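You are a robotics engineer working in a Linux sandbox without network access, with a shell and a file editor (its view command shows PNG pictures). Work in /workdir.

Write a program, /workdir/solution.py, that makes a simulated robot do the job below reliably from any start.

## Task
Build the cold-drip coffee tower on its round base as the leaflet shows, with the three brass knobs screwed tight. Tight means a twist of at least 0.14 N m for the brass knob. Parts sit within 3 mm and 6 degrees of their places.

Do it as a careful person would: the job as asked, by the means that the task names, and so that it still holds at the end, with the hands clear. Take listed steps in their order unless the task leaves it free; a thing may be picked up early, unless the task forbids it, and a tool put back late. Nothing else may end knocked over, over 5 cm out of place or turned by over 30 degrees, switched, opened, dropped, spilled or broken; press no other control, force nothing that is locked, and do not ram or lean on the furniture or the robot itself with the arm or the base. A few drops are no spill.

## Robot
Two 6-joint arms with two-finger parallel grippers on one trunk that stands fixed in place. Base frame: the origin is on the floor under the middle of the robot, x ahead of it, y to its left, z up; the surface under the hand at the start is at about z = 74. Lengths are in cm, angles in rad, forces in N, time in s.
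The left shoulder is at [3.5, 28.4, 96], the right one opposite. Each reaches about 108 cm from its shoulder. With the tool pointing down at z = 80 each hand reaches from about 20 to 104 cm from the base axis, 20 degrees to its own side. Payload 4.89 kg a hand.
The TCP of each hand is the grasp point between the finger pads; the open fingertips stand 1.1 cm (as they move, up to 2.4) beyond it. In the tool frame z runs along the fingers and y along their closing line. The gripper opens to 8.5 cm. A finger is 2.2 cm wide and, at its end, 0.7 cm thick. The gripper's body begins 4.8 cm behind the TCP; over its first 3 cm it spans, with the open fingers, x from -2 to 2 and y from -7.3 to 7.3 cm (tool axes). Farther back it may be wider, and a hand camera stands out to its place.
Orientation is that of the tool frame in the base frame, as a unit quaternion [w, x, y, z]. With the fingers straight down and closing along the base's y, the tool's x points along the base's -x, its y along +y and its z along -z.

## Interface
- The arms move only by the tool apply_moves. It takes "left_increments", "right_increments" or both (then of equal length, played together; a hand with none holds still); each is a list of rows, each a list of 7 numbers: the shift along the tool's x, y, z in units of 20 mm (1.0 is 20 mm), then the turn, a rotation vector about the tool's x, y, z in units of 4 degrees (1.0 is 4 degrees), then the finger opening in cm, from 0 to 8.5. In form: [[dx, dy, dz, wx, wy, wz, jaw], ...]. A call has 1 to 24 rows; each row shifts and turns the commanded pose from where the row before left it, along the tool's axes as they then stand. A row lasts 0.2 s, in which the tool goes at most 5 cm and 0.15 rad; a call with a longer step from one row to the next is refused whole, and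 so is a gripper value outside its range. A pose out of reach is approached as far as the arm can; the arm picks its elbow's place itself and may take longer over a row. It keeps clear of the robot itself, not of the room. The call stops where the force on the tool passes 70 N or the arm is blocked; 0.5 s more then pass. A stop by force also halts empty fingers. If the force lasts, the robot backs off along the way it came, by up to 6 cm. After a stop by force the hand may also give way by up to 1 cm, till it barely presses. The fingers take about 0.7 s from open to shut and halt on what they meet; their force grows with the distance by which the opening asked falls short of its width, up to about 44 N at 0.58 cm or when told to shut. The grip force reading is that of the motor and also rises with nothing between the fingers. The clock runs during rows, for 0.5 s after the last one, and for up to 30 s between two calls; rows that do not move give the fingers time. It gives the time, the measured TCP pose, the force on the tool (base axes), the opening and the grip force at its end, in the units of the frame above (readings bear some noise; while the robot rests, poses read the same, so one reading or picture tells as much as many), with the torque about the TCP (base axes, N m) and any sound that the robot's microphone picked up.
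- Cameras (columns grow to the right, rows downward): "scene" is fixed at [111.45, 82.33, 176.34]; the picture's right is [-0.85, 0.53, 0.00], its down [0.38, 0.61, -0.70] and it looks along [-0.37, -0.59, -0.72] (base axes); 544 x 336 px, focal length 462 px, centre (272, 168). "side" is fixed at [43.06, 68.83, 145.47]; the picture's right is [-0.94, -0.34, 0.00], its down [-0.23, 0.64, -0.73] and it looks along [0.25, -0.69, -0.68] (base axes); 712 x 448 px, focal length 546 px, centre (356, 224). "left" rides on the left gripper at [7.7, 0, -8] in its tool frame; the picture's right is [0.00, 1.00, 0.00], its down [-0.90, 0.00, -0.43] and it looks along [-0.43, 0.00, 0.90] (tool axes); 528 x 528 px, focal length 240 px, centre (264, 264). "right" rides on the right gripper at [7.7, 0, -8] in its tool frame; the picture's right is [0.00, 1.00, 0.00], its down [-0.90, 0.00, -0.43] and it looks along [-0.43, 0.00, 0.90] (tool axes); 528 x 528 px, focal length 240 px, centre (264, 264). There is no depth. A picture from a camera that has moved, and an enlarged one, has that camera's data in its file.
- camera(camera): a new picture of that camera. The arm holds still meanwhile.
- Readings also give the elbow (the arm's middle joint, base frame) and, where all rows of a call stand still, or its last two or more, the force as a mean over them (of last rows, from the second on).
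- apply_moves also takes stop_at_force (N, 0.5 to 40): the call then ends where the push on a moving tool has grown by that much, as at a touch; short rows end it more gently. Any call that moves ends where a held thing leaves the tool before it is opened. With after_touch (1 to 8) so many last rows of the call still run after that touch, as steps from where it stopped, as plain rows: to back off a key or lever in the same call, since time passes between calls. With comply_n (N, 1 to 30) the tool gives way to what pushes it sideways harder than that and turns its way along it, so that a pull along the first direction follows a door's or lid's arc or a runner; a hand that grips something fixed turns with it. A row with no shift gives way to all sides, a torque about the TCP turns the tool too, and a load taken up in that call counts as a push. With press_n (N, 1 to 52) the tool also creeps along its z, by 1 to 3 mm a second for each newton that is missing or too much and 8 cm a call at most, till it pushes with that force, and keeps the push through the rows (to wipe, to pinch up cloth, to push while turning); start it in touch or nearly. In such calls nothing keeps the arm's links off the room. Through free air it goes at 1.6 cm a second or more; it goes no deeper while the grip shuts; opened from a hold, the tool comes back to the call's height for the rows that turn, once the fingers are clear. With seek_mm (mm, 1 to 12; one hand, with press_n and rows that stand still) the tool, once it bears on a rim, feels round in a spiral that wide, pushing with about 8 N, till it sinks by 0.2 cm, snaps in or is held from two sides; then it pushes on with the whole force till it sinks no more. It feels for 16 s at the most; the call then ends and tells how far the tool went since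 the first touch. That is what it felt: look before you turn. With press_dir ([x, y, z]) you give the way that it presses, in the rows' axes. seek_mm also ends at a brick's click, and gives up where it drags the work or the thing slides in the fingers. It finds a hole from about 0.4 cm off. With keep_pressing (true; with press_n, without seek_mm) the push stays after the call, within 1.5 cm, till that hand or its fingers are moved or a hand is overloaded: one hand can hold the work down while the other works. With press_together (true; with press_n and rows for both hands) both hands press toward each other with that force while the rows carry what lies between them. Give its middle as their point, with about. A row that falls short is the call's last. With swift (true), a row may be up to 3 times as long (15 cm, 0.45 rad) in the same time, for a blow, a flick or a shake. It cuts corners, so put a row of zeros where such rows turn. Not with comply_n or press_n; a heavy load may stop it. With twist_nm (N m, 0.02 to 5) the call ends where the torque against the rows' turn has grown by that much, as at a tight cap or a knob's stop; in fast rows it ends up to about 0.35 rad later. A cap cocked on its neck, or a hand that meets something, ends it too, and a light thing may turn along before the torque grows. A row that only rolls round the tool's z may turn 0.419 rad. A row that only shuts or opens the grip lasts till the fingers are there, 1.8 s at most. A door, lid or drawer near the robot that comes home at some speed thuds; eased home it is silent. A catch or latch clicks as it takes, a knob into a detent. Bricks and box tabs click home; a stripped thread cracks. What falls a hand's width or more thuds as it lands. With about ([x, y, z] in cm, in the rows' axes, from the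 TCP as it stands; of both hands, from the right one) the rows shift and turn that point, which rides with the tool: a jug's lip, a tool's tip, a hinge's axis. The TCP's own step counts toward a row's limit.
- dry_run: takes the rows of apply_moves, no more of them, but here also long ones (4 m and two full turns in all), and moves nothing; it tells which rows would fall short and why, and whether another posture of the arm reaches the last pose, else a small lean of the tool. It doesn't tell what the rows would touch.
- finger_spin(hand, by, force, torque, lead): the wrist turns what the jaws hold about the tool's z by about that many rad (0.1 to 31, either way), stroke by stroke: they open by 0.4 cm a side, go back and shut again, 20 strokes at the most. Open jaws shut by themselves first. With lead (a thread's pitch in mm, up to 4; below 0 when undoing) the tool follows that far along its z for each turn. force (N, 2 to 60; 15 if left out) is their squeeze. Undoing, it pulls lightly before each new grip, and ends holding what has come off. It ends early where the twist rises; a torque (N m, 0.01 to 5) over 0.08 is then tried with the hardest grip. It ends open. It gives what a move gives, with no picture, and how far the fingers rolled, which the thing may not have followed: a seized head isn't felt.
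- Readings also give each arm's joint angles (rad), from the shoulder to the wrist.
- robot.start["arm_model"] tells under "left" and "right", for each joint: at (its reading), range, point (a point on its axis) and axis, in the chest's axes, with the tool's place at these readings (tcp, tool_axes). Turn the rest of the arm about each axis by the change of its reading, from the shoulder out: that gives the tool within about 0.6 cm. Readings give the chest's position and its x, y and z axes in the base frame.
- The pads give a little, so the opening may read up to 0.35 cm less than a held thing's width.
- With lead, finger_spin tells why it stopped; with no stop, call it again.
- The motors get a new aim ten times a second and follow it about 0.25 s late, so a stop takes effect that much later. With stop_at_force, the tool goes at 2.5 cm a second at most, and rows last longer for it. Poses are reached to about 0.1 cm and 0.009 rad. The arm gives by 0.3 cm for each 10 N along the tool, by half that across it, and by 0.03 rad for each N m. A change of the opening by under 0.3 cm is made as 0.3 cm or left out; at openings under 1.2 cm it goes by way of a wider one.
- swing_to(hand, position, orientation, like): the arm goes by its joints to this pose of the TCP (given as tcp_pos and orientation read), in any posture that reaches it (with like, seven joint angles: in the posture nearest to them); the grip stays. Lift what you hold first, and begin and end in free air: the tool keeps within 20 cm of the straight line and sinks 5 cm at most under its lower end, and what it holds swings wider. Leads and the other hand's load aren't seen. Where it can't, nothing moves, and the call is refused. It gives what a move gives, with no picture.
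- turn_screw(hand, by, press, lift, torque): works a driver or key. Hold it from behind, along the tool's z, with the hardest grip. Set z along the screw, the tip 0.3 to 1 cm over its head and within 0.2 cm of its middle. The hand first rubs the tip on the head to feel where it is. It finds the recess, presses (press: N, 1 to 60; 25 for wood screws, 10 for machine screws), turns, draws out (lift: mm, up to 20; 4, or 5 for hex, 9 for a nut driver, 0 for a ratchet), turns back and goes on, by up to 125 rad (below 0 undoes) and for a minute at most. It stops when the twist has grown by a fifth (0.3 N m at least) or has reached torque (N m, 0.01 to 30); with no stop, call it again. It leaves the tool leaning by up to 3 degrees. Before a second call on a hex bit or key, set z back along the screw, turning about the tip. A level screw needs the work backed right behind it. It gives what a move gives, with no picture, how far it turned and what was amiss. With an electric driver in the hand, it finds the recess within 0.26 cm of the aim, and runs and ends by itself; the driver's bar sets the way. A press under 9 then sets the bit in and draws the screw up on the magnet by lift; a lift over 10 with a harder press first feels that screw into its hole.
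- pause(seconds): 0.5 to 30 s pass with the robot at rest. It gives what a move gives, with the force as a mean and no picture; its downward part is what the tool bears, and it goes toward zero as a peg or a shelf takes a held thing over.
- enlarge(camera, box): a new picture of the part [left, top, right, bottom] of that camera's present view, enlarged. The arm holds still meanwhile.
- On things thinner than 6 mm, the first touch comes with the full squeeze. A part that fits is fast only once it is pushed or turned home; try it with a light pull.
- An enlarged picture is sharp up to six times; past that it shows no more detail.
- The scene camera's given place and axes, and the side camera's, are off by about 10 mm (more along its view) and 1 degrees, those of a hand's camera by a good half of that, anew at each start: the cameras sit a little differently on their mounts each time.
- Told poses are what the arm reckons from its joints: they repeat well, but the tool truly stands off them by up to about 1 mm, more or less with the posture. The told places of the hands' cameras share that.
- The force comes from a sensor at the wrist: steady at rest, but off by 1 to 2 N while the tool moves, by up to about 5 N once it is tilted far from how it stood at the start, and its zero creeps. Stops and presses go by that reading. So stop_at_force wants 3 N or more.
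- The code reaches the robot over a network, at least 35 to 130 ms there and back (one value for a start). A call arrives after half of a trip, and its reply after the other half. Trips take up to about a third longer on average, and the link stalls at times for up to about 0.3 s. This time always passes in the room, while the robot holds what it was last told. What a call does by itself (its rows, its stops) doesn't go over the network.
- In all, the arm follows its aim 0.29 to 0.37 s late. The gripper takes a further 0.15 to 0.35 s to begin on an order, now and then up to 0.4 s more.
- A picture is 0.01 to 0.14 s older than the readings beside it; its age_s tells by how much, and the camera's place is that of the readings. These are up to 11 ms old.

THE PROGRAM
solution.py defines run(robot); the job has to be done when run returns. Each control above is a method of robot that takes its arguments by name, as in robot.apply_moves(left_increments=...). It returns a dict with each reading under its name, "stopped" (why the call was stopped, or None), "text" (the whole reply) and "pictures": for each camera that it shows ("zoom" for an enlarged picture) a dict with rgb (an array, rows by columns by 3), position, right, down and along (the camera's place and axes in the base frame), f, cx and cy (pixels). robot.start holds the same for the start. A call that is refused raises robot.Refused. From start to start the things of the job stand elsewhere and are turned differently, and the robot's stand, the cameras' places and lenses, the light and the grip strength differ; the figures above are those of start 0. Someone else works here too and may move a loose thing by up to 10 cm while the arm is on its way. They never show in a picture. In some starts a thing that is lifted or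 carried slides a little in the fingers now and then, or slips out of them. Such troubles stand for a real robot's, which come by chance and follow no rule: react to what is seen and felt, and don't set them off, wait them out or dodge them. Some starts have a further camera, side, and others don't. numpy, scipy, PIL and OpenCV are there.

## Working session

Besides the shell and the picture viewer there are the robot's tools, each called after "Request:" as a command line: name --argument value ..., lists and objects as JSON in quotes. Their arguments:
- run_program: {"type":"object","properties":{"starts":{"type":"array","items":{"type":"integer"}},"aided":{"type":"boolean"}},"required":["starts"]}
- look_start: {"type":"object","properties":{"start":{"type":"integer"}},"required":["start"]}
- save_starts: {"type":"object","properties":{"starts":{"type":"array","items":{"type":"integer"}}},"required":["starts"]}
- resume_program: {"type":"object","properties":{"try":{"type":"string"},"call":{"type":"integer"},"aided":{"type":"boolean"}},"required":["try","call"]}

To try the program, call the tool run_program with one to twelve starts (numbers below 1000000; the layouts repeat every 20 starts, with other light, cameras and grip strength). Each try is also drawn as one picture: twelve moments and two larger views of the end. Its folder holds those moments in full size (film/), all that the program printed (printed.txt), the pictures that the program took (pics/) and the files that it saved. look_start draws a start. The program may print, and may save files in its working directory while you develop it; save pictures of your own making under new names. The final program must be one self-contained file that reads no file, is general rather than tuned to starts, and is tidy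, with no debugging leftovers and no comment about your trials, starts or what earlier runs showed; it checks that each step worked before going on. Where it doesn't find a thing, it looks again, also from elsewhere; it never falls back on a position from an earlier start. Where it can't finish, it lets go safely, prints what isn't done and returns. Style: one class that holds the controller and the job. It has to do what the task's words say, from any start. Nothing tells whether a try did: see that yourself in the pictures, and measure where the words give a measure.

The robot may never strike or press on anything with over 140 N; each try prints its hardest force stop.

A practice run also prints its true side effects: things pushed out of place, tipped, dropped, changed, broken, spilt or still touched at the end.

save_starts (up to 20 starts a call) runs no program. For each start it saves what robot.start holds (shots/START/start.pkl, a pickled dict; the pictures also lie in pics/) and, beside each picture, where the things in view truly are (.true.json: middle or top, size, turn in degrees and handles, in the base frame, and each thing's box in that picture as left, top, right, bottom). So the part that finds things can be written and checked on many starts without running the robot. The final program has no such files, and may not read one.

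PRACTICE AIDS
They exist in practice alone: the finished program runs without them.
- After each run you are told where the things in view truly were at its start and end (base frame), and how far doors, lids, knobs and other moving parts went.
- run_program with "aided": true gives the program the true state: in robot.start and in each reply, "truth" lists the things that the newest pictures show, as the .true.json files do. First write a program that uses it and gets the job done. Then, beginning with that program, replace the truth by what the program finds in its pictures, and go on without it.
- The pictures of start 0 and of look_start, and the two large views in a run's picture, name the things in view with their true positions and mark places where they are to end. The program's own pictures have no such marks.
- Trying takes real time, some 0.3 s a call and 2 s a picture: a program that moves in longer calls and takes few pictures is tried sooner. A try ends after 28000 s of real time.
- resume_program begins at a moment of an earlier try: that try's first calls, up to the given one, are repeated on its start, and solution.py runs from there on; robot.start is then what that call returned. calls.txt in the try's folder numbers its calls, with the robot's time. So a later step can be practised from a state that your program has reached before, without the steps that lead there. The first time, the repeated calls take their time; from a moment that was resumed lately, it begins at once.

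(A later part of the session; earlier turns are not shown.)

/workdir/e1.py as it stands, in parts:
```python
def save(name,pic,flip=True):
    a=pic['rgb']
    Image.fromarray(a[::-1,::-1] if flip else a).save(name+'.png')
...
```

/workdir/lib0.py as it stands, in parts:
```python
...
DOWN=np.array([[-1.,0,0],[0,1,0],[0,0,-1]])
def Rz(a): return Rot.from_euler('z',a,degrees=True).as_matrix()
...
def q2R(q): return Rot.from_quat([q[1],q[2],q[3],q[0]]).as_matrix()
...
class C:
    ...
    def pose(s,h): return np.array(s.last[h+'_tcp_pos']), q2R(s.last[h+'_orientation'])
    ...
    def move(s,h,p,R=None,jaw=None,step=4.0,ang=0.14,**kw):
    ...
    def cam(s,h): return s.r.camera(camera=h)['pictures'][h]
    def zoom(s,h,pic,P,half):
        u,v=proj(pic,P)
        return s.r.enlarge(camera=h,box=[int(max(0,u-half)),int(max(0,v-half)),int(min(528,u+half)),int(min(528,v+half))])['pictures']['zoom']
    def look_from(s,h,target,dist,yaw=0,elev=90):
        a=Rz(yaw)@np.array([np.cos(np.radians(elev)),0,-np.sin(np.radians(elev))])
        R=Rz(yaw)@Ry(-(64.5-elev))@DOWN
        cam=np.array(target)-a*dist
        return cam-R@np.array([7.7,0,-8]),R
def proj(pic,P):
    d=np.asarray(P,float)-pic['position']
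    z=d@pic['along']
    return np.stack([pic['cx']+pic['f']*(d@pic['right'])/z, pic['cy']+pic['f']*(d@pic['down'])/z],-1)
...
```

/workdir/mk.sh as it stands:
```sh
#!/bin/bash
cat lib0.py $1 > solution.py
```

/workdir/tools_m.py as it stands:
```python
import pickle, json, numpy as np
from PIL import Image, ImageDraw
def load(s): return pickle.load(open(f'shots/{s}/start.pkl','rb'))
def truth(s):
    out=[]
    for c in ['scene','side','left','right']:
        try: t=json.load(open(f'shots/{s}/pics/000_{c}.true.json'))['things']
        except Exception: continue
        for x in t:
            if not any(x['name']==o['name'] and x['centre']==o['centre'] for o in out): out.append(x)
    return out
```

View /workdir/v/a.png

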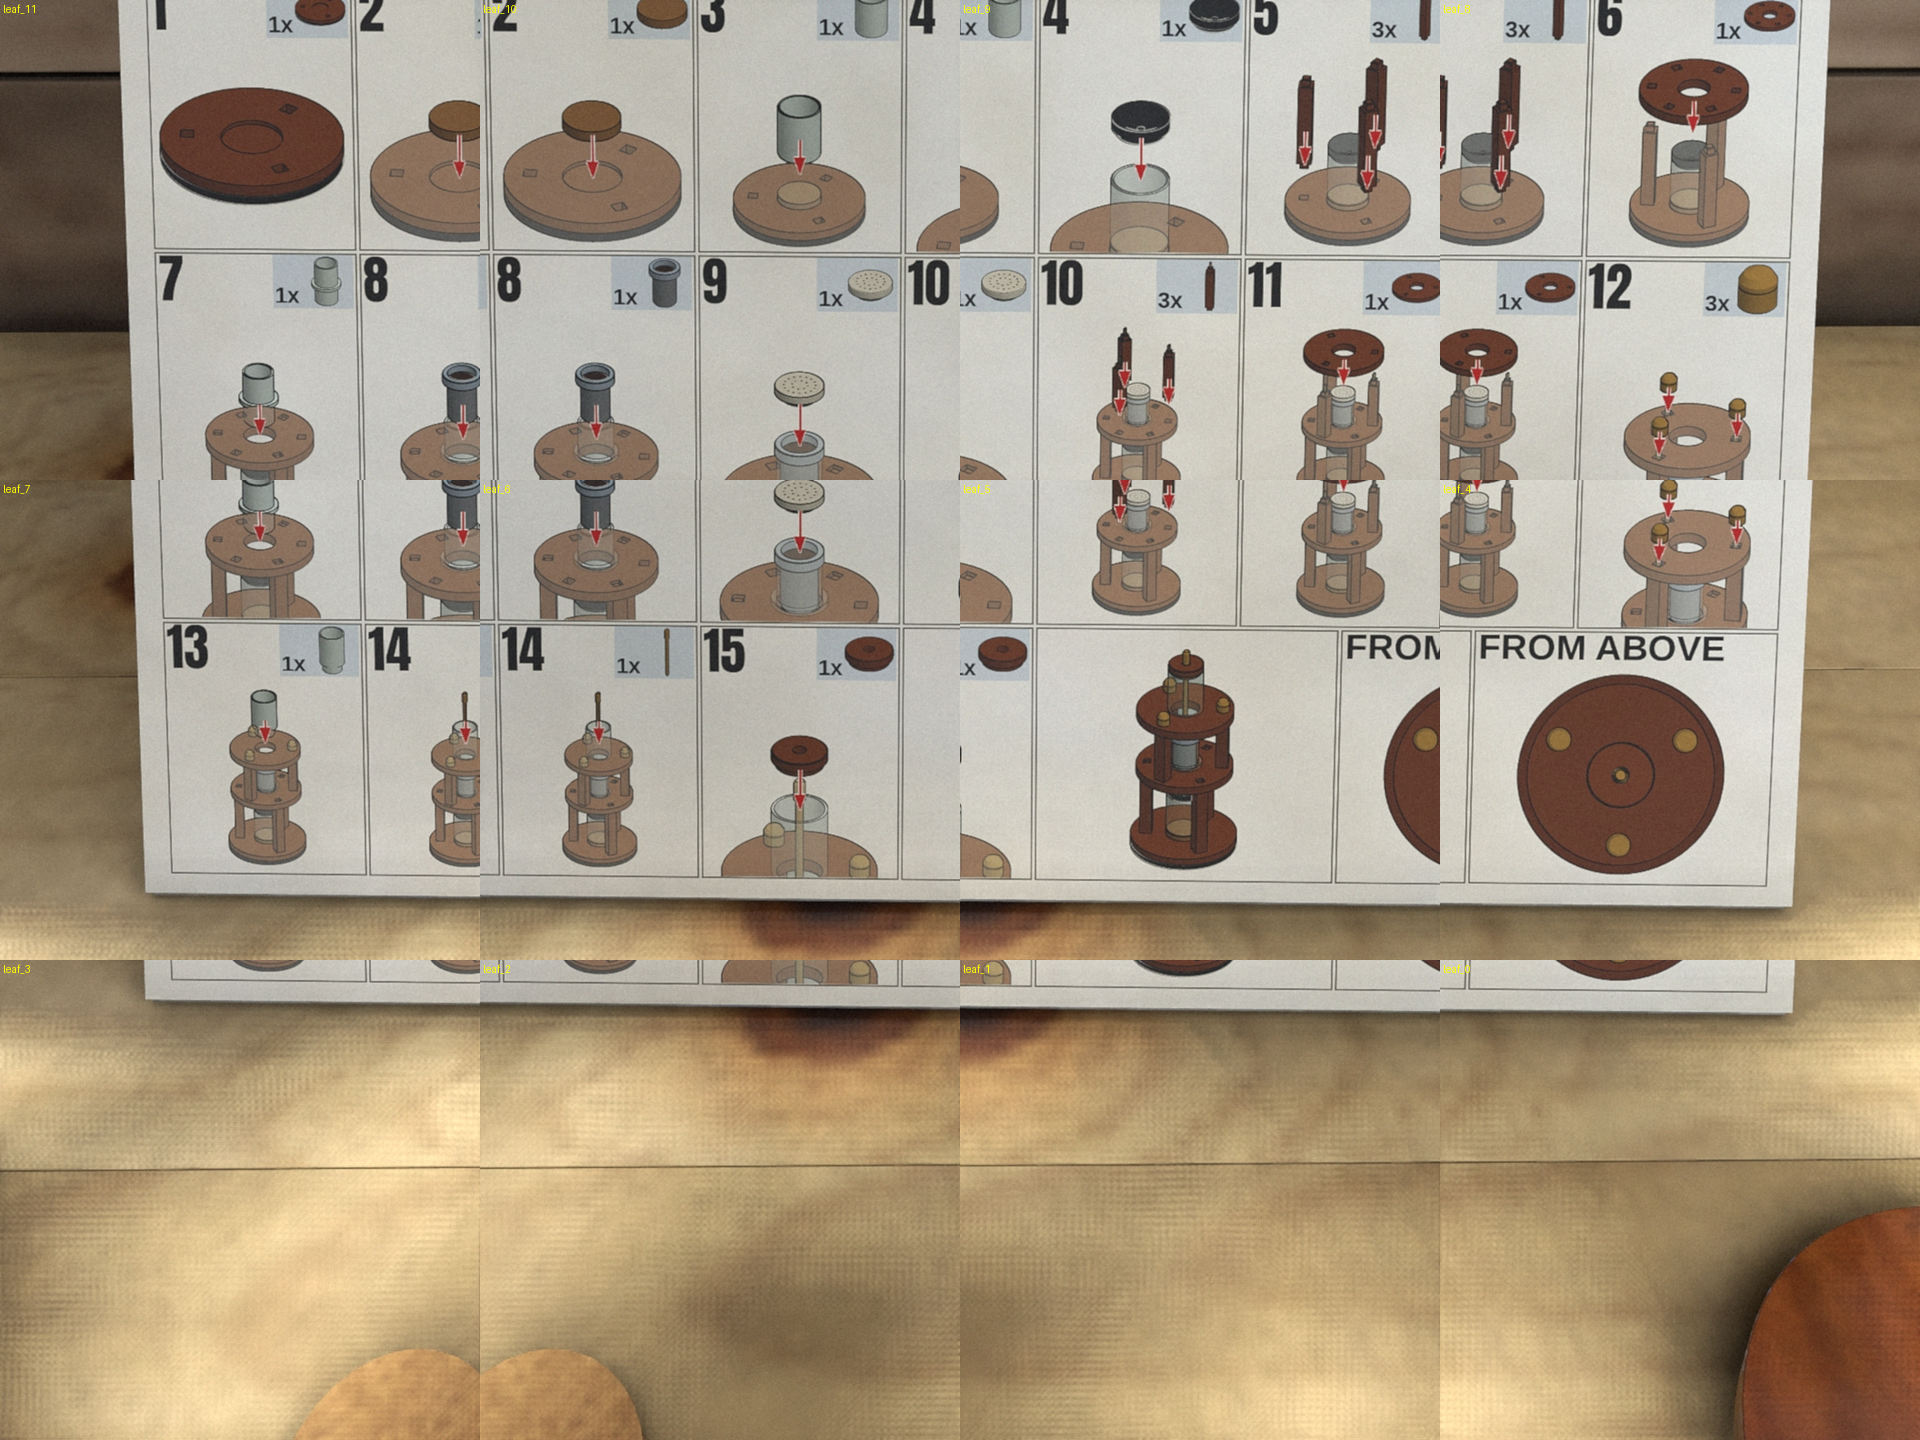

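View /workdir/v/b.png

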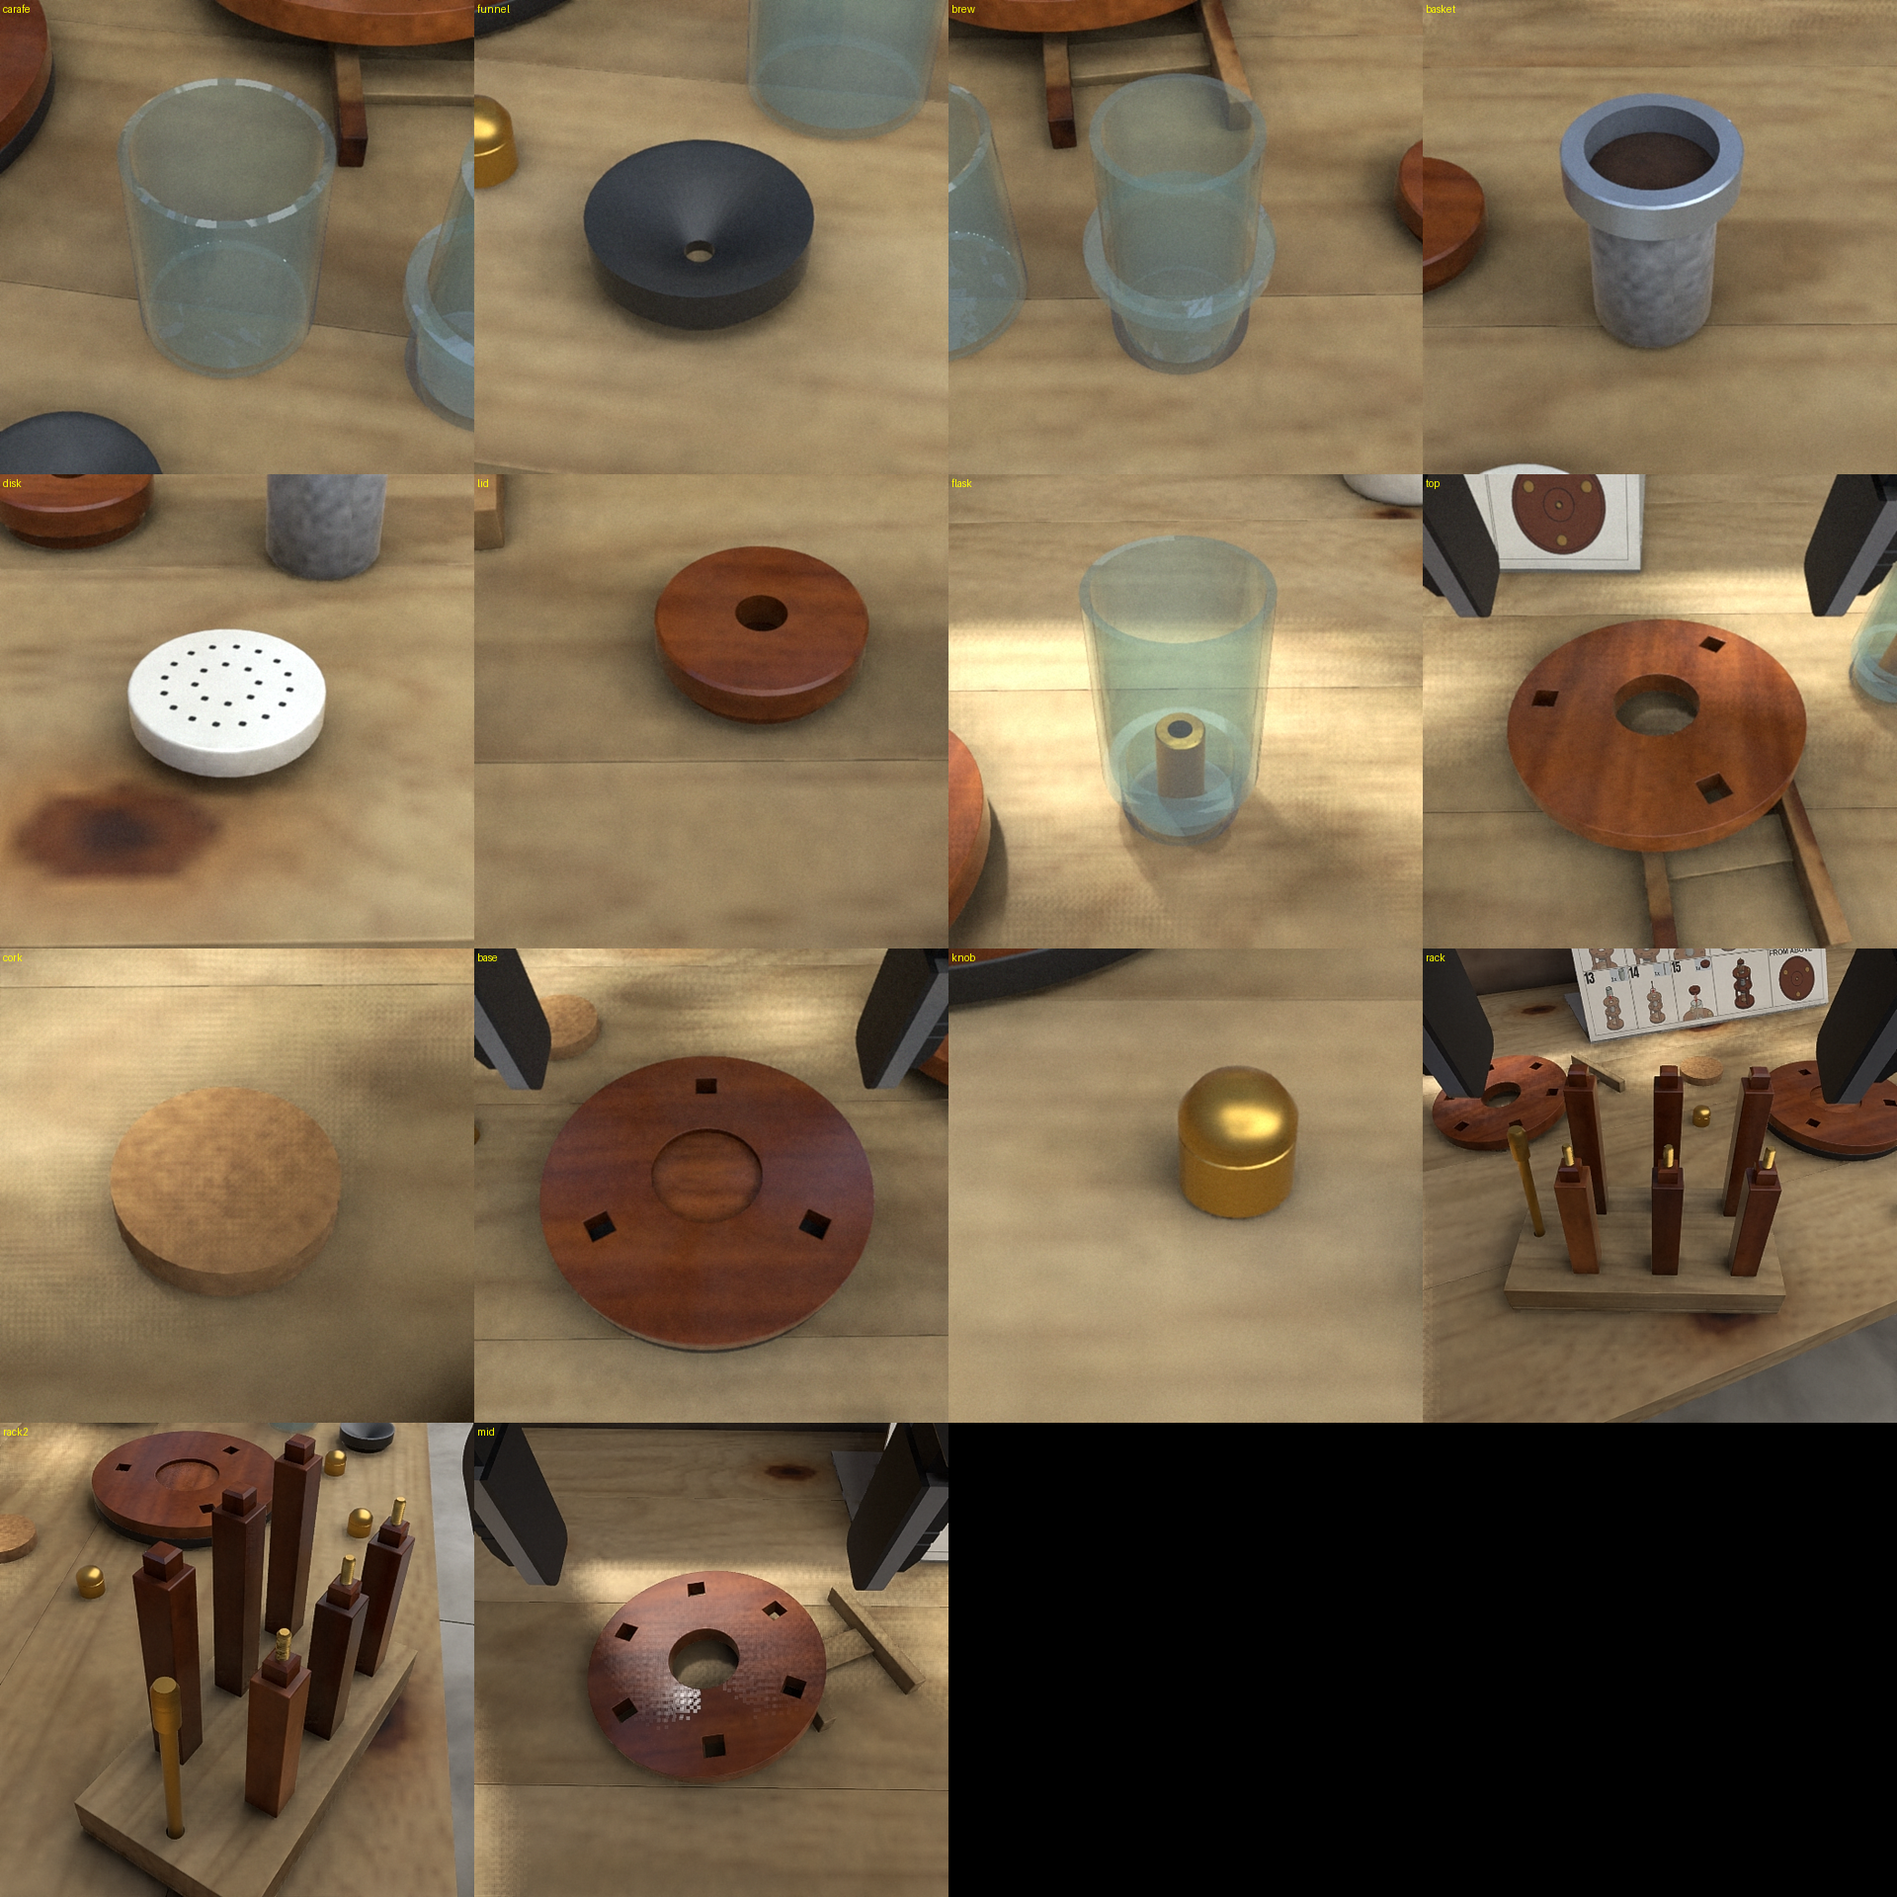

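```bash
cd /workdir; python3 -c "
from tools_m import *
import collections
D=collections.defaultdict(list)
for s in range(20):
    T=truth(s); b=[x for x in T if x['name']=='tower base'][0]; c=np.array(b['centre'][:2])
    dl=np.hypot(*(c-[6,42])); dr=np.hypot(*(c-[6,-42]))
    f=lambda d: 96-24.2+np.sqrt(max(0,81.7**2-(np.sqrt(d*d-13.3**2)-10)**2))
    print(s,b['centre'],b['yaw'],'L %.0f z%.0f R %.0f z%.0f'%(dl,f(dl),dr,f(dr)),len(T),[(x['tilt']) for x in T if 'shelf' in x['name']], sorted(set(x['name'] for x in T)-set(x['name'] for x in truth(0))))
    for x in T: D[x['name']].append([*x['centre'][:2],*(np.array(x['centre'][:2])-c),np.hypot(*(np.array(x['centre'][:2])-[6,42])),np.hypot(*(np.array(x['centre'][:2])-[6,-42]))]+x['size'])
for k,v in D.items():
    v=np.array(v); print(k,len(v),np.round(v.min(0),1),np.round(v.max(0),1))
"; sed -n 1,200p runs/004_start0/calls.txt | head -8; ls -la --time-style=full-iso runs/004_start0/pics | awk '{print $7}' | sort | sed -n '2p;$p'
```

```text
0 [72.4, -3.4, 75.2] -90.0 L 80 z115 R 77 z120 16 [7, 9] []
1 [66.4, -1.9, 75.2] -103.0 L 75 z123 R 72 z126 16 [0, 9] []
2 [67.5, 10.7, 75.2] -81.0 L 69 z130 R 81 z114 16 [8, 10] []
3 [72.3, -2.2, 75.2] -75.0 L 80 z116 R 77 z120 16 [9, 0] []
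4 [71.9, 17.1, 75.2] -76.0 L 70 z128 R 89 z98 16 [8, 0] []
5 [58.2, -3.7, 75.2] -104.0 L 69 z129 R 65 z134 16 [11, 9] []
6 [68.2, -17.4, 75.2] -105.0 L 86 z104 R 67 z132 16 [0, 8] []
7 [74.4, 3.6, 75.2] -96.0 L 78 z118 R 82 z112 16 [3, 7] []
8 [76.6, -5.2, 75.2] -94.0 L 85 z107 R 80 z116 16 [10, 10] []
9 [68.4, 7.6, 75.2] -92.0 L 71 z127 R 80 z116 16 [0, 0] []
10 [61.1, -7.7, 75.2] -80.0 L 74 z124 R 65 z134 16 [9, 0] []
11 [68.8, -0.2, 75.2] 94.0 L 76 z122 R 75 z122 16 [9, 9] []
12 [68.5, -3.8, 75.2] -93.0 L 77 z119 R 73 z125 16 [10, 0] []
13 [58.4, 4.1, 75.2] -98.0 L 65 z134 R 70 z129 16 [9, 0] []
14 [67.9, -16.2, 75.2] -94.0 L 85 z107 R 67 z132 16 [0, 9] []
15 [73.2, -0.4, 75.2] -96.0 L 79 z117 R 79 z117 16 [9, 6] []
16 [72.9, 12.0, 75.2] -81.0 L 73 z125 R 86 z104 16 [10, 9] []
17 [68.0, -2.9, 75.2] -92.0 L 77 z121 R 73 z125 16 [10, 9] []
18 [73.3, -3.1, 75.2] -81.0 L 81 z114 R 78 z119 16 [0, 11] []
19 [67.1, 0.1, 75.2] -101.0 L 74 z124 R 74 z124 16 [9, 0] []
tower base 20 [ 58.2 -17.4   0.    0.   64.7  64.7  17.6  17.6   2.4] [76.6 17.1  0.   0.  86.  88.5 17.6 17.6  2.4]
long post 60 [ 53.7   2.6 -15.1  15.8  49.5  72.4   2.    2.   14.7] [ 74.6  45.6  -0.4  38.3  71.9 101.3   2.    2.   14.7]
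short post 60 [ 47.7   2.9 -20.9  15.1  43.8  68.7   2.    2.   13.1] [68.9 44.1 -6.4 38.3 67.1 97.2  2.   2.  13.1]
middle shelf 20 [74.7  5.3  3.1 19.9 69.6 88.4 15.9 15.9  1.4] [ 92.3  51.   20.5  36.6  90.5 115.8  15.9  15.9   1.4]
top shelf 20 [ 73.5 -45.6   1.9 -40.4  92.3  68.9  15.9  15.9   1.4] [ 91.6  -5.9  23.1 -17.3 113.2  91.1  15.9  15.9   1.4]
cork coaster 20 [ 69.4 -18.1  -2.5 -14.5  64.1  83.    5.8   5.8   1.2] [ 96.1  32.3  26.9  17.5  99.7 107.5   5.8   5.8   1.2]
drip carafe 20 [ 51.9 -41.8 -20.4 -38.1  63.5  51.7   5.8   5.8   7.3] [ 84.8   5.6  16.8   5.5 106.6  91.3   5.8   5.8   7.3]
funnel lid 20 [ 45.1 -37.4 -24.7 -33.9  63.7  44.1   5.6   5.6   1.8] [ 71.5   7.   -0.8  -2.3 101.9  72.3   5.6   5.6   1.8]
brew cylinder 20 [ 49.4 -57.6 -17.7 -53.   58.4  46.8   5.6   5.6   8.6] [ 82.   14.   10.1   2.  118.5  76.4   5.6   5.6   8.6]
coffee basket 20 [ 43.  -63.3 -24.1 -47.7  71.6  40.1   4.8   4.8   6.7] [ 74.6 -10.1  13.5  -7.  120.7  68.6   4.8   4.8   6.7]
shower disk 20 [ 48.9 -56.9 -20.  -53.2  80.5  42.9   5.    5.    1.6] [ 80.9 -15.7   8.6 -23.4 119.2  76.3   5.    5.    1.6]
water flask 20 [ 47.6 -62.9 -18.8 -55.2  85.3  42.6   5.7   5.7  10. ] [ 89.1 -18.1  16.8 -26.8 118.7  83.1   5.7   5.7  10. ]
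1 2.7 s apply_moves
2 2.8 s camera
3 3.1 s enlarge
4 3.4 s enlarge
5 3.7 s enlarge
6 4.0 s enlarge
7 4.3 s enlarge
8 4.6 s enlarge
00:00:00.000000000
13:55:40.704448317
```

```bash
cd /workdir; cat > e2.py <<'E'
import pickle
def run(robot):
    c=C(robot)
    B=np.array([x for x in robot.start['truth'] if x['name']=='tower base'][0]['centre'])+[0,0,1.2]
    data=[]
    for h,o,sg in (('left','right',1),('right','left',-1)):
        c.move(o,[45,-40*sg,110],DOWN)
        for yaw,el,d,off in [(0,64.5,32,0),(-50*sg,64.5,30,0),(-100*sg,64.5,30,0),(50*sg,64.5,30,0),(-20*sg,85,28,0),(-20*sg,45,30,0),(-20*sg,64.5,22,0),(-20*sg,64.5,42,0),(-20*sg,64.5,28,-8)]:
            p,R=c.look_from(h,B+Rz(yaw)@[off,0,0],d,yaw,el)
            r=c.move(h,p,R)
            pic=c.cam(h); z=c.zoom(h,pic,B,240*10/d)
            print(h,np.round(p,2),r[h+'_tcp_pos'],r[h+'_orientation'],r['stopped'],pic['position'],z['position'])
            data.append((h,r,pic,z))
        c.move(h,[45,40*sg,110],DOWN)
    pickle.dump(data,open('calib.pkl','wb'))
    for i in range(3):
        r=robot.apply_moves(left_increments=[[0,0,0,0,0,0,8.5]]); print(r['left_tcp_pos'],r['left_orientation'],r['t'])
    for i in range(8):
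        r=robot.apply_moves(left_increments=[[0,0.01,0,0,0,0,8.5]]); print(r['left_tcp_pos'],r['left_orientation'])
    c.last=r
    for i in range(4):
        r=c.move('left',[60,15,105],DOWN); print(r['left_tcp_pos'],r['left_orientation'])
    # look at the left gripper from the right hand
    for k,(yaw,jaw) in enumerate([(0,8.5),(90,8.5),(90,3),(90,0)]):
        c.move('left',[60,15,105],Rz(-yaw)@DOWN,jaw)
        p,R=c.look_from('right',[60,15,108],40,90,10)
        c.move('right',p,R)
        pic=c.cam('right'); z=c.zoom('right',pic,[60,15,110],80)
        pickle.dump((c.last,z),open('grip%d.pkl'%k,'wb'))
E
./mk.sh e2.py
```

```text
(no output)
```

Request:
run_program --starts '[0]' --aided true

```text
start 0: the program ran to its end; ended at 85 s after 89 calls; force stops 0; side effects: none; picture: runs/005_start0/film.png
truly, at the start (base frame, cm): tower base middle [72.4, -3.4, 75.2], turned -90.0 degrees; long post middle [65.2, 27.7, 83.2], turned -112.0 degrees; long post middle [62.9, 22.1, 83.2], turned -112.0 degrees; long post middle [60.7, 16.5, 83.2], turned -112.0 degrees; short post middle [59.6, 29.9, 82.4], turned -112.0 degrees; short post middle [57.3, 24.4, 82.4], turned -112.0 degrees; short post middle [55.1, 18.8, 82.4], turned -112.0 degrees; middle shelf middle [87.1, 33.2, 75.7], turned 97.0 degrees; top shelf middle [84.6, -24.0, 75.9], turned -5.0 degrees; cork coaster middle [86.2, 7.4, 74.6], turned 102.0 degrees; drip carafe middle [64.7, -21.1, 77.6], turned 172.0 degrees; funnel lid middle [56.3, -18.1, 74.9], turned 104.0 degrees; brew cylinder middle [63.7, -29.2, 78.3], turned 171.0 degrees; coffee basket middle [65.5, -48.7, 77.3], turned 64.0 degrees; shower disk middle [56.4, -45.4, 74.8], turned 114.0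 degrees; water flask middle [88.2, -38.7, 79.0], turned 33.0 degrees
truly, at the end (base frame, cm): tower base middle [72.4, -3.4, 75.2], turned -90.0 degrees; long post middle [65.2, 27.7, 83.2], turned -112.0 degrees; long post middle [62.9, 22.1, 83.2], turned -112.0 degrees; long post middle [60.7, 16.5, 83.2], turned -112.0 degrees; short post middle [59.6, 29.9, 82.4], turned -112.0 degrees; short post middle [57.3, 24.4, 82.4], turned -112.0 degrees; short post middle [55.1, 18.8, 82.4], turned -112.0 degrees; middle shelf middle [87.1, 33.2, 75.7], turned 97.0 degrees; top shelf middle [84.6, -24.0, 75.9], turned -5.0 degrees; cork coaster middle [86.2, 7.4, 74.6], turned 102.0 degrees; drip carafe middle [64.7, -21.1, 77.6], turned 172.0 degrees; funnel lid middle [56.3, -18.1, 74.9], turned 104.0 degrees; brew cylinder middle [63.7, -29.2, 78.3], turned 171.0 degrees; coffee basket middle [65.5, -48.7, 77.3], turned 64.0 degrees; shower disk middle [56.4, -45.4, 74.8], turned 114.0 degrees; water flask middle [88.2, -38.7, 79.0], turned 33.0 degrees
[-0.147, 0.081, 0.985, 0.025] None [ 68.32  -3.82 104.15] [ 68.31  -3.82 104.15]
left [61.8   0.46 92.64] [61.79, 0.54, 92.64] [0.166, 0.171, 0.971, -0.03] None [52.53  3.98 97.62] [52.55  3.96 97.62]
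left [70.74 -2.79 88.26] [70.76, -2.89, 88.23] [-0.002, 0.175, 0.985, 0.002] None [63.6  -0.17 96.17] [63.58 -0.16 96.17]
left [ 62.64   0.15 106.31] [62.57, 0.27, 106.31] [0.0, 0.174, 0.985, 0.001] None [ 55.36   2.94 114.28] [ 55.37   2.93 114.27]
left [60.79  0.83 93.67] [60.84, 0.7, 93.68] [0.002, 0.17, 0.985, -0.005] None [ 53.6    3.45 101.61] [ 53.6    3.45 101.61]
right [66.32 -3.4  97.28] [66.3, -3.49, 97.33] [0.0, 0.0, 1.0, 0.0] None [ 58.5   -3.46 105.38] [ 58.5   -3.46 105.38]
right [69.05 -7.4  95.48] [68.97, -7.31, 95.48] [-0.001, -0.42, 0.907, 0.002] None [ 63.94 -13.28 103.57] [ 63.94 -13.28 103.57]
right [73.31 -8.54 95.48] [73.35, -8.53, 95.45] [0.001, 0.767, -0.642, 0.0] None [ 74.72 -16.18 103.52] [ 74.72 -16.19 103.52]
right [69.05  0.6  95.48] [68.98, 0.61, 95.42] [0.002, 0.421, 0.907, -0.001] None [ 63.94   6.62 103.45] [ 63.94   6.61 103.45]
right [74.25 -2.73 94.1 ] [74.23, -2.68, 94.11] [-0.174, -0.173, 0.969, -0.029] None [ 70.02  -4.26 104.37] [ 70.01  -4.26 104.39]
right [61.8  -7.26 92.64] [61.74, -7.31, 92.66] [0.166, -0.172, 0.971, 0.027] None [ 52.31 -10.7   97.7 ] [ 52.33 -10.69  97.71]
right [70.74 -4.01 88.26] [70.86, -3.97, 88.25] [0.0, -0.17, 0.985, 0.001] None [63.52 -6.57 96.26] [63.51 -6.58 96.26]
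right [ 62.64  -6.95 106.31] [62.58, -7.03, 106.36] [0.002, -0.174, 0.985, 0.001] None [ 55.24  -9.71 114.35] [ 55.24  -9.7  114.35]
right [60.79 -7.63 93.67] [60.75, -7.7, 93.64] [0.0, -0.174, 0.985, 0.001] None [ 53.43 -10.35 101.71] [ 53.43 -10.35 101.71]
[45.08, 39.98, 110.06] [-0.005, 0.002, 1.0, 0.001] 56.7
[45.08, 39.98, 110.06] [-0.005, 0.002, 1.0, 0.001] 57.6
[45.08, 39.98, 110.06] [-0.005, 0.002, 1.0, 0.001] 58.6
[45.08, 39.98, 110.06] [-0.005, 0.002, 1.0, 0.001]
[45.08, 39.98, 110.06] [-0.005, 0.002, 1.0, 0.001]
[45.08, 39.98, 110.06] [-0.005, 0.002, 1.0, 0.001]
[45.15, 40.07, 110.06] [-0.005, 0.002, 1.0, 0.001]
[45.14, 40.06, 110.06] [-0.005, 0.002, 1.0, 0.001]
[45.04, 40.12, 110.08] [-0.005, 0.002, 1.0, 0.001]
[45.05, 40.12, 110.07] [-0.005, 0.002, 1.0, 0.001]
[45.05, 40.12, 110.07] [-0.005, 0.002, 1.0, 0.001]
[60.17, 15.08, 105.05] [0.003, -0.003, 1.0, -0.001]
[60.03, 15.04, 105.04] [-0.001, 0.001, 1.0, 0.001]
[60.02, 14.95, 104.93] [-0.001, 0.001, 1.0, 0.002]
[59.88, 15.01, 105.03] [0.003, -0.003, 1.0, -0.001]
```

```bash
cd /workdir; python3 -c "
import pickle,numpy as np,cv2
from lib0 import *
ims=[]
for k in range(4):
    r,z=pickle.load(open(f'runs/005_start0/grip{k}.pkl','rb'))
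    a=z['rgb'].copy(); a=(255*(a/255)**0.6).astype(np.uint8)
    p=np.array(r['left_tcp_pos'])
    for dx in range(-12,13,2):
      for dz in range(-4,16,2):
        u=proj(z,p+[dx,0,dz]); cv2.circle(a,(int(u[0]),int(u[1])),2 if dx==0 or dz==0 else 1,(255,0,0),-1)
    ims.append(a[::-1,::-1])
Image.fromarray(np.vstack([np.hstack(ims[:2]),np.hstack(ims[2:])])).save('v/a.png')
"
```

```text
(no output)
```

View /workdir/v/a.png

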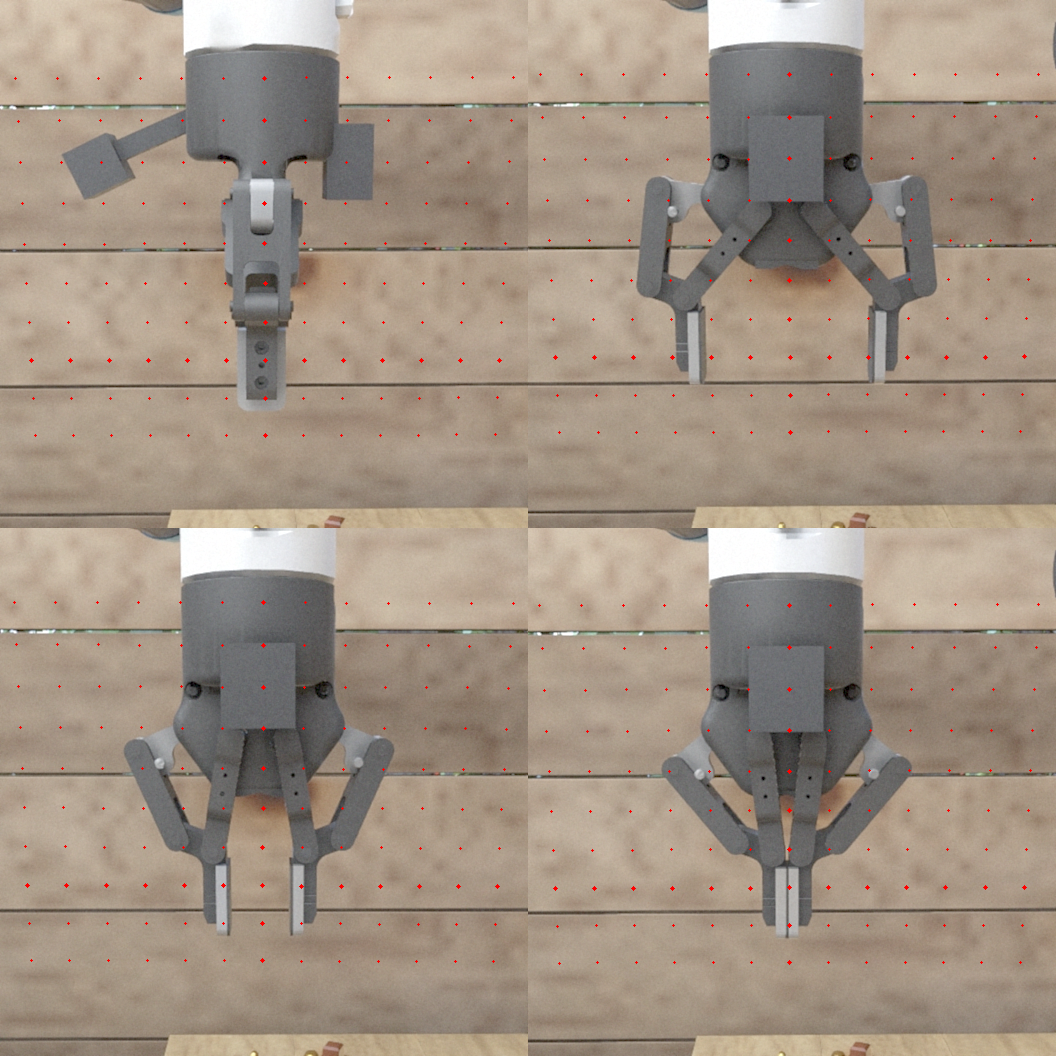

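```bash
cd /workdir; cat > t_ba.py <<'E'
import pickle,numpy as np,cv2,sys
from lib0 import *
from scipy.optimize import least_squares
data=pickle.load(open(sys.argv[1],'rb'))
def cam(pic): return np.array([pic['right'],pic['down'],pic['along']]).T, pic['position']
sift=cv2.SIFT_create(3000,contrastThreshold=0.012)
for h in('left','right'):
    pics=[d[2] for d in data if d[0]==h]
    for d in data:
        if d[0]==h:
            R,p=cam(d[2]); Rt=q2R(d[1][h+'_orientation']); 
            print(np.round(Rt.T@(p-d[1][h+'_tcp_pos']),2), np.round(Rt.T@R[:,2],4), d[2]['f'],d[3]['f'])
    F=[]
    for pic in pics:
        g=cv2.cvtColor(pic['rgb'],cv2.COLOR_RGB2GRAY); m=np.zeros_like(g); m[:305]=255; m[305:440,180:350]=255
        k,d=sift.detectAndCompute(g,m); F.append((np.array([x.pt for x in k])+0.25,d))
    M=[]
    def rays(i,uv,x):
        R,p=cam(pics[i]); p=p+R@x[:3]; R=R@Rot.from_rotvec(x[3:6]).as_matrix()
        if len(x)>8:
            p=p+x[8+6*i:11+6*i]; R=Rot.from_rotvec(x[11+6*i:14+6*i]).as_matrix()@R
        n=(uv-264)/(pics[i]['f']*(1+x[6])); n=n*(1+x[7]*(n**2).sum(1,keepdims=True))
        d=np.c_[n,np.ones(len(n))]@R.T
        return p,d/np.linalg.norm(d,axis=1,keepdims=True)
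    def tri(i,j,a,b,x):
        p,d=rays(i,a,x);q,e=rays(j,b,x); n=np.cross(d,e); nn=np.linalg.norm(n,axis=1)
        t=(np.cross(q-p,e)*n).sum(1)/nn**2
        return (n@(q-p))/nn, p+d*t[:,None], t, nn
    for i in range(len(pics)):
        for j in range(i):
            m=[a for a,b in cv2.BFMatcher().knnMatch(F[i][1],F[j][1],k=2) if a.distance<0.7*b.distance]
            a=F[i][0][[x.queryIdx for x in m]]; b=F[j][0][[x.trainIdx for x in m]]
            e,P,t,nn=tri(i,j,a,b,np.zeros(8)); ok=(abs(e)<1.5)&(P[:,2]>70)&(P[:,2]<92)&(t<70)&(nn>0.1)
            M.append((i,j,a[ok],b[ok]))
    print(h,sum(len(m[2]) for m in M))
    for mode in range(3):
        def res(x):
            x=x.copy()
            if mode==0:x[6:8]=0
            r=[]
            for m in M:
                e,P,t,nn=tri(*m,x); r.append(e/t*240)
            r.append(x[:3]*0.5)
            if mode==2: r.append((x[8:].reshape(-1,6)/[.03,.03,.03,.001,.001,.001]*0.3).ravel())
            return np.concatenate(r)
        s=least_squares(res,np.zeros(8+(6*len(pics) if mode==2 else 0)),loss='cauchy',f_scale=0.5)
        print(np.round(s.x[:3],3),np.round(np.degrees(s.x[3:6]),3),np.round(s.x[6:8],4),np.median(abs(s.fun)))
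        Z=np.concatenate([tri(*m,s.x)[1][:,2] for m in M]); print('z',np.median(Z[abs(Z-74)<0.8]),np.median(Z[abs(Z-76.4)<0.8]))
        if mode==2: print(np.round(s.x[8:].reshape(-1,6)*[10,10,10,1000,1000,1000],2))
E
python3 t_ba.py runs/005_start0/calib.pkl
```

```text
[ 7.69  0.08 -7.93] [-0.431  -0.001   0.9023] 240.2 845.5
[ 7.67  0.08 -7.92] [-4.306e-01 -2.000e-04  9.026e-01] 240.2 792.7
[ 7.73  0.08 -7.94] [-4.307e-01 -9.000e-04  9.025e-01] 240.2 792.7
[ 7.72  0.07 -7.98] [-0.4304 -0.0012  0.9027] 240.2 792.7
[ 7.67  0.08 -7.97] [-4.299e-01  2.000e-04  9.029e-01] 240.2 737.4
[ 7.66  0.06 -7.98] [-0.4305 -0.001   0.9026] 240.2 792.7
[ 7.7   0.11 -7.9 ] [-4.313e-01 -2.000e-04  9.022e-01] 240.2 581.8
[ 7.69  0.05 -7.97] [-4.306e-01 -2.000e-04  9.026e-01] 240.2 1102.9
[ 7.7   0.09 -7.97] [-0.43    0.0011  0.9029] 240.2 737.4
left 3301
[-0.305  0.198  0.11 ] [ 0.176  0.317 -0.897] [0. 0.] 0.32470036491714993
z 73.95941447683362 76.2904366765814
[-0.295  0.199  0.108] [ 0.196  0.305 -0.917] [0.0055 0.0003] 0.3097903935767426
z 73.93057070818405 76.27230454559627
[-0.298  0.191  0.049] [ 0.187  0.319 -0.956] [ 0.0058 -0.0022] 0.23414382904889192
z 73.92108786606447 76.30958804083423
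[[-0.01  0.09  0.29  0.68  0.85  0.3 ]
 [-0.41  0.08  0.17  0.15  0.2  -0.54]
 [ 0.04 -0.05  0.08 -0.45 -0.48  0.07]
 [-0.04 -0.02 -0.45  0.47 -0.4   0.44]
 [ 0.08  0.09 -0.1  -0.66  0.32  0.01]
 [ 0.23  0.24 -0.7  -0.21 -0.18  0.12]
 [-0.09 -0.62  0.52  0.22  0.11  0.15]
 [ 0.07 -0.09  0.14 -0.13  0.08 -0.32]
 [-0.   -0.05 -0.39 -0.44 -0.05 -0.1 ]]
[ 7.8   0.03 -8.05] [-4.305e-01 -6.000e-04  9.026e-01] 240.2 845.5
[ 7.81  0.01 -8.09] [-0.4305 -0.0021  0.9025] 240.2 792.7
[ 7.78  0.01 -8.06] [-0.4303 -0.0017  0.9026] 240.2 792.7
[ 7.81  0.03 -8.06] [-4.304e-01  9.000e-04  9.026e-01] 240.2 792.7
[ 7.78  0.01 -8.06] [-4.312e-01  9.000e-04  9.023e-01] 240.2 741.7
[ 7.78  0.02 -8.08] [-4.307e-01 -7.000e-04  9.026e-01] 240.2 792.7
[ 7.78  0.03 -8.01] [-4.317e-01 -8.000e-04  9.019e-01] 240.2 581.8
[ 7.78  0.01 -8.02] [-4.304e-01  6.000e-04  9.027e-01] 240.2 1102.9
[ 7.78  0.03 -8.07] [-0.4304 -0.      0.9027] 240.2 741.7
right 2008
[-0.1   -0.232 -0.352] [-0.514 -0.174  0.33 ] [0. 0.] 0.3806680557006443
z 73.97905407409354 76.36572420692927
[-0.101 -0.232 -0.362] [-0.511 -0.171  0.332] [ 0.0008 -0.0002] 0.3782667860089285
z 73.97692606255055 76.36503196417638
[-0.07  -0.308 -0.301] [-0.58  -0.215  0.354] [ 0.0057 -0.0032] 0.3487291413633364
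z 73.89753394993761 76.29742805735042
[[ 0.13 -0.   -0.18 -0.07  0.77  0.19]
 [-0.14 -0.18 -0.48  1.1  -0.53  0.11]
 [ 0.02 -0.07  0.16  0.06  0.22  1.38]
 [-0.33 -0.17 -0.05 -0.22 -0.37 -0.53]
 [ 0.21  0.16  0.18 -0.16 -0.04 -0.36]
 [ 0.2   0.23 -0.86 -0.08 -0.3  -0.17]
 [-0.08  0.07  0.44 -0.99  1.63 -0.09]
 [-0.03  0.    0.21  0.12  1.   -0.26]
 [-0.03 -0.02 -0.05  0.16 -0.86  0.17]]
```

```bash
cd /workdir; cat >> lib0.py <<'E'
class C2(C):
    def __init__(s,robot):
        C.__init__(s,robot); s.cmd={h:s.pose(h) for h in('left','right')}
    def move(s,h,p,R=None,jaw=None,step=4.0,ang=0.14,tail=0,**kw):
        p0,R0=s.cmd[h]
        if R is None:R=R0
        if jaw is not None: s.jaw[h]=jaw
        p=np.array(p,float)
        rows=s.rows(p0,R0,p,R,s.jaw[h],step,ang)+[[0,0,0,0,0,0,s.jaw[h]]]*tail
        for i in range(0,len(rows),24):
            s.last=s.r.apply_moves(**{h+'_increments':rows[i:i+24]},**kw)
            if s.last['stopped']: break
        s.cmd[h]=(p,R) if not s.last['stopped'] else s.pose(h)
        return s.last
    def err(s,h,p,R):
        q,Q=s.pose(h); return np.round((q-p)*10,1), np.round(Rot.from_matrix(Q@R.T).as_rotvec()*1000)
E
cat > e3.py <<'E'
def run(robot):
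    c=C2(robot); h='left'
    P=np.array([70,10,100.])
    def show(tag,p):
        print(tag,*c.err(h,p,DOWN),c.last[h+'_joint angles'],c.last[h+'_ft_force'])
    c.move(h,P+[0,0,6],DOWN); show('hover',P+[0,0,6])
    for k in range(2):
        for z in (4,2,1,0.5,0,-0.2,-0.4):
            c.move(h,P+[0,0,z],step=1); show(z,P+[0,0,z])
        c.move(h,P+[0,0,6]); show('up',P+[0,0,6])
    for k in range(3):
        c.move(h,P,step=2); show('fast',P); c.move(h,P+[0,0,6])
    c.move(h,P,step=2);show('fast',P)
    for k in range(3):
        c.last=robot.pause(seconds=1); show('pause',P)
    for k in range(10):
        c.move(h,P+[0.05*(k+1),0,0]); show('x',P+[0.05*(k+1),0,0])
    for k in range(10):
        c.move(h,P+[0.45-0.05*k,0,0]); show('x',P+[0.45-0.05*k,0,0])
    for k in range(8):
        c.move(h,P+[0,0.05*(k+1),0]); show('y',P+[0,0.05*(k+1),0])
    for k in range(8):
        c.move(h,P+[0,0.35-0.05*k,0]); show('y',P+[0,0.35-0.05*k,0])
E
./mk.sh e3.py
```

```text
(no output)
```

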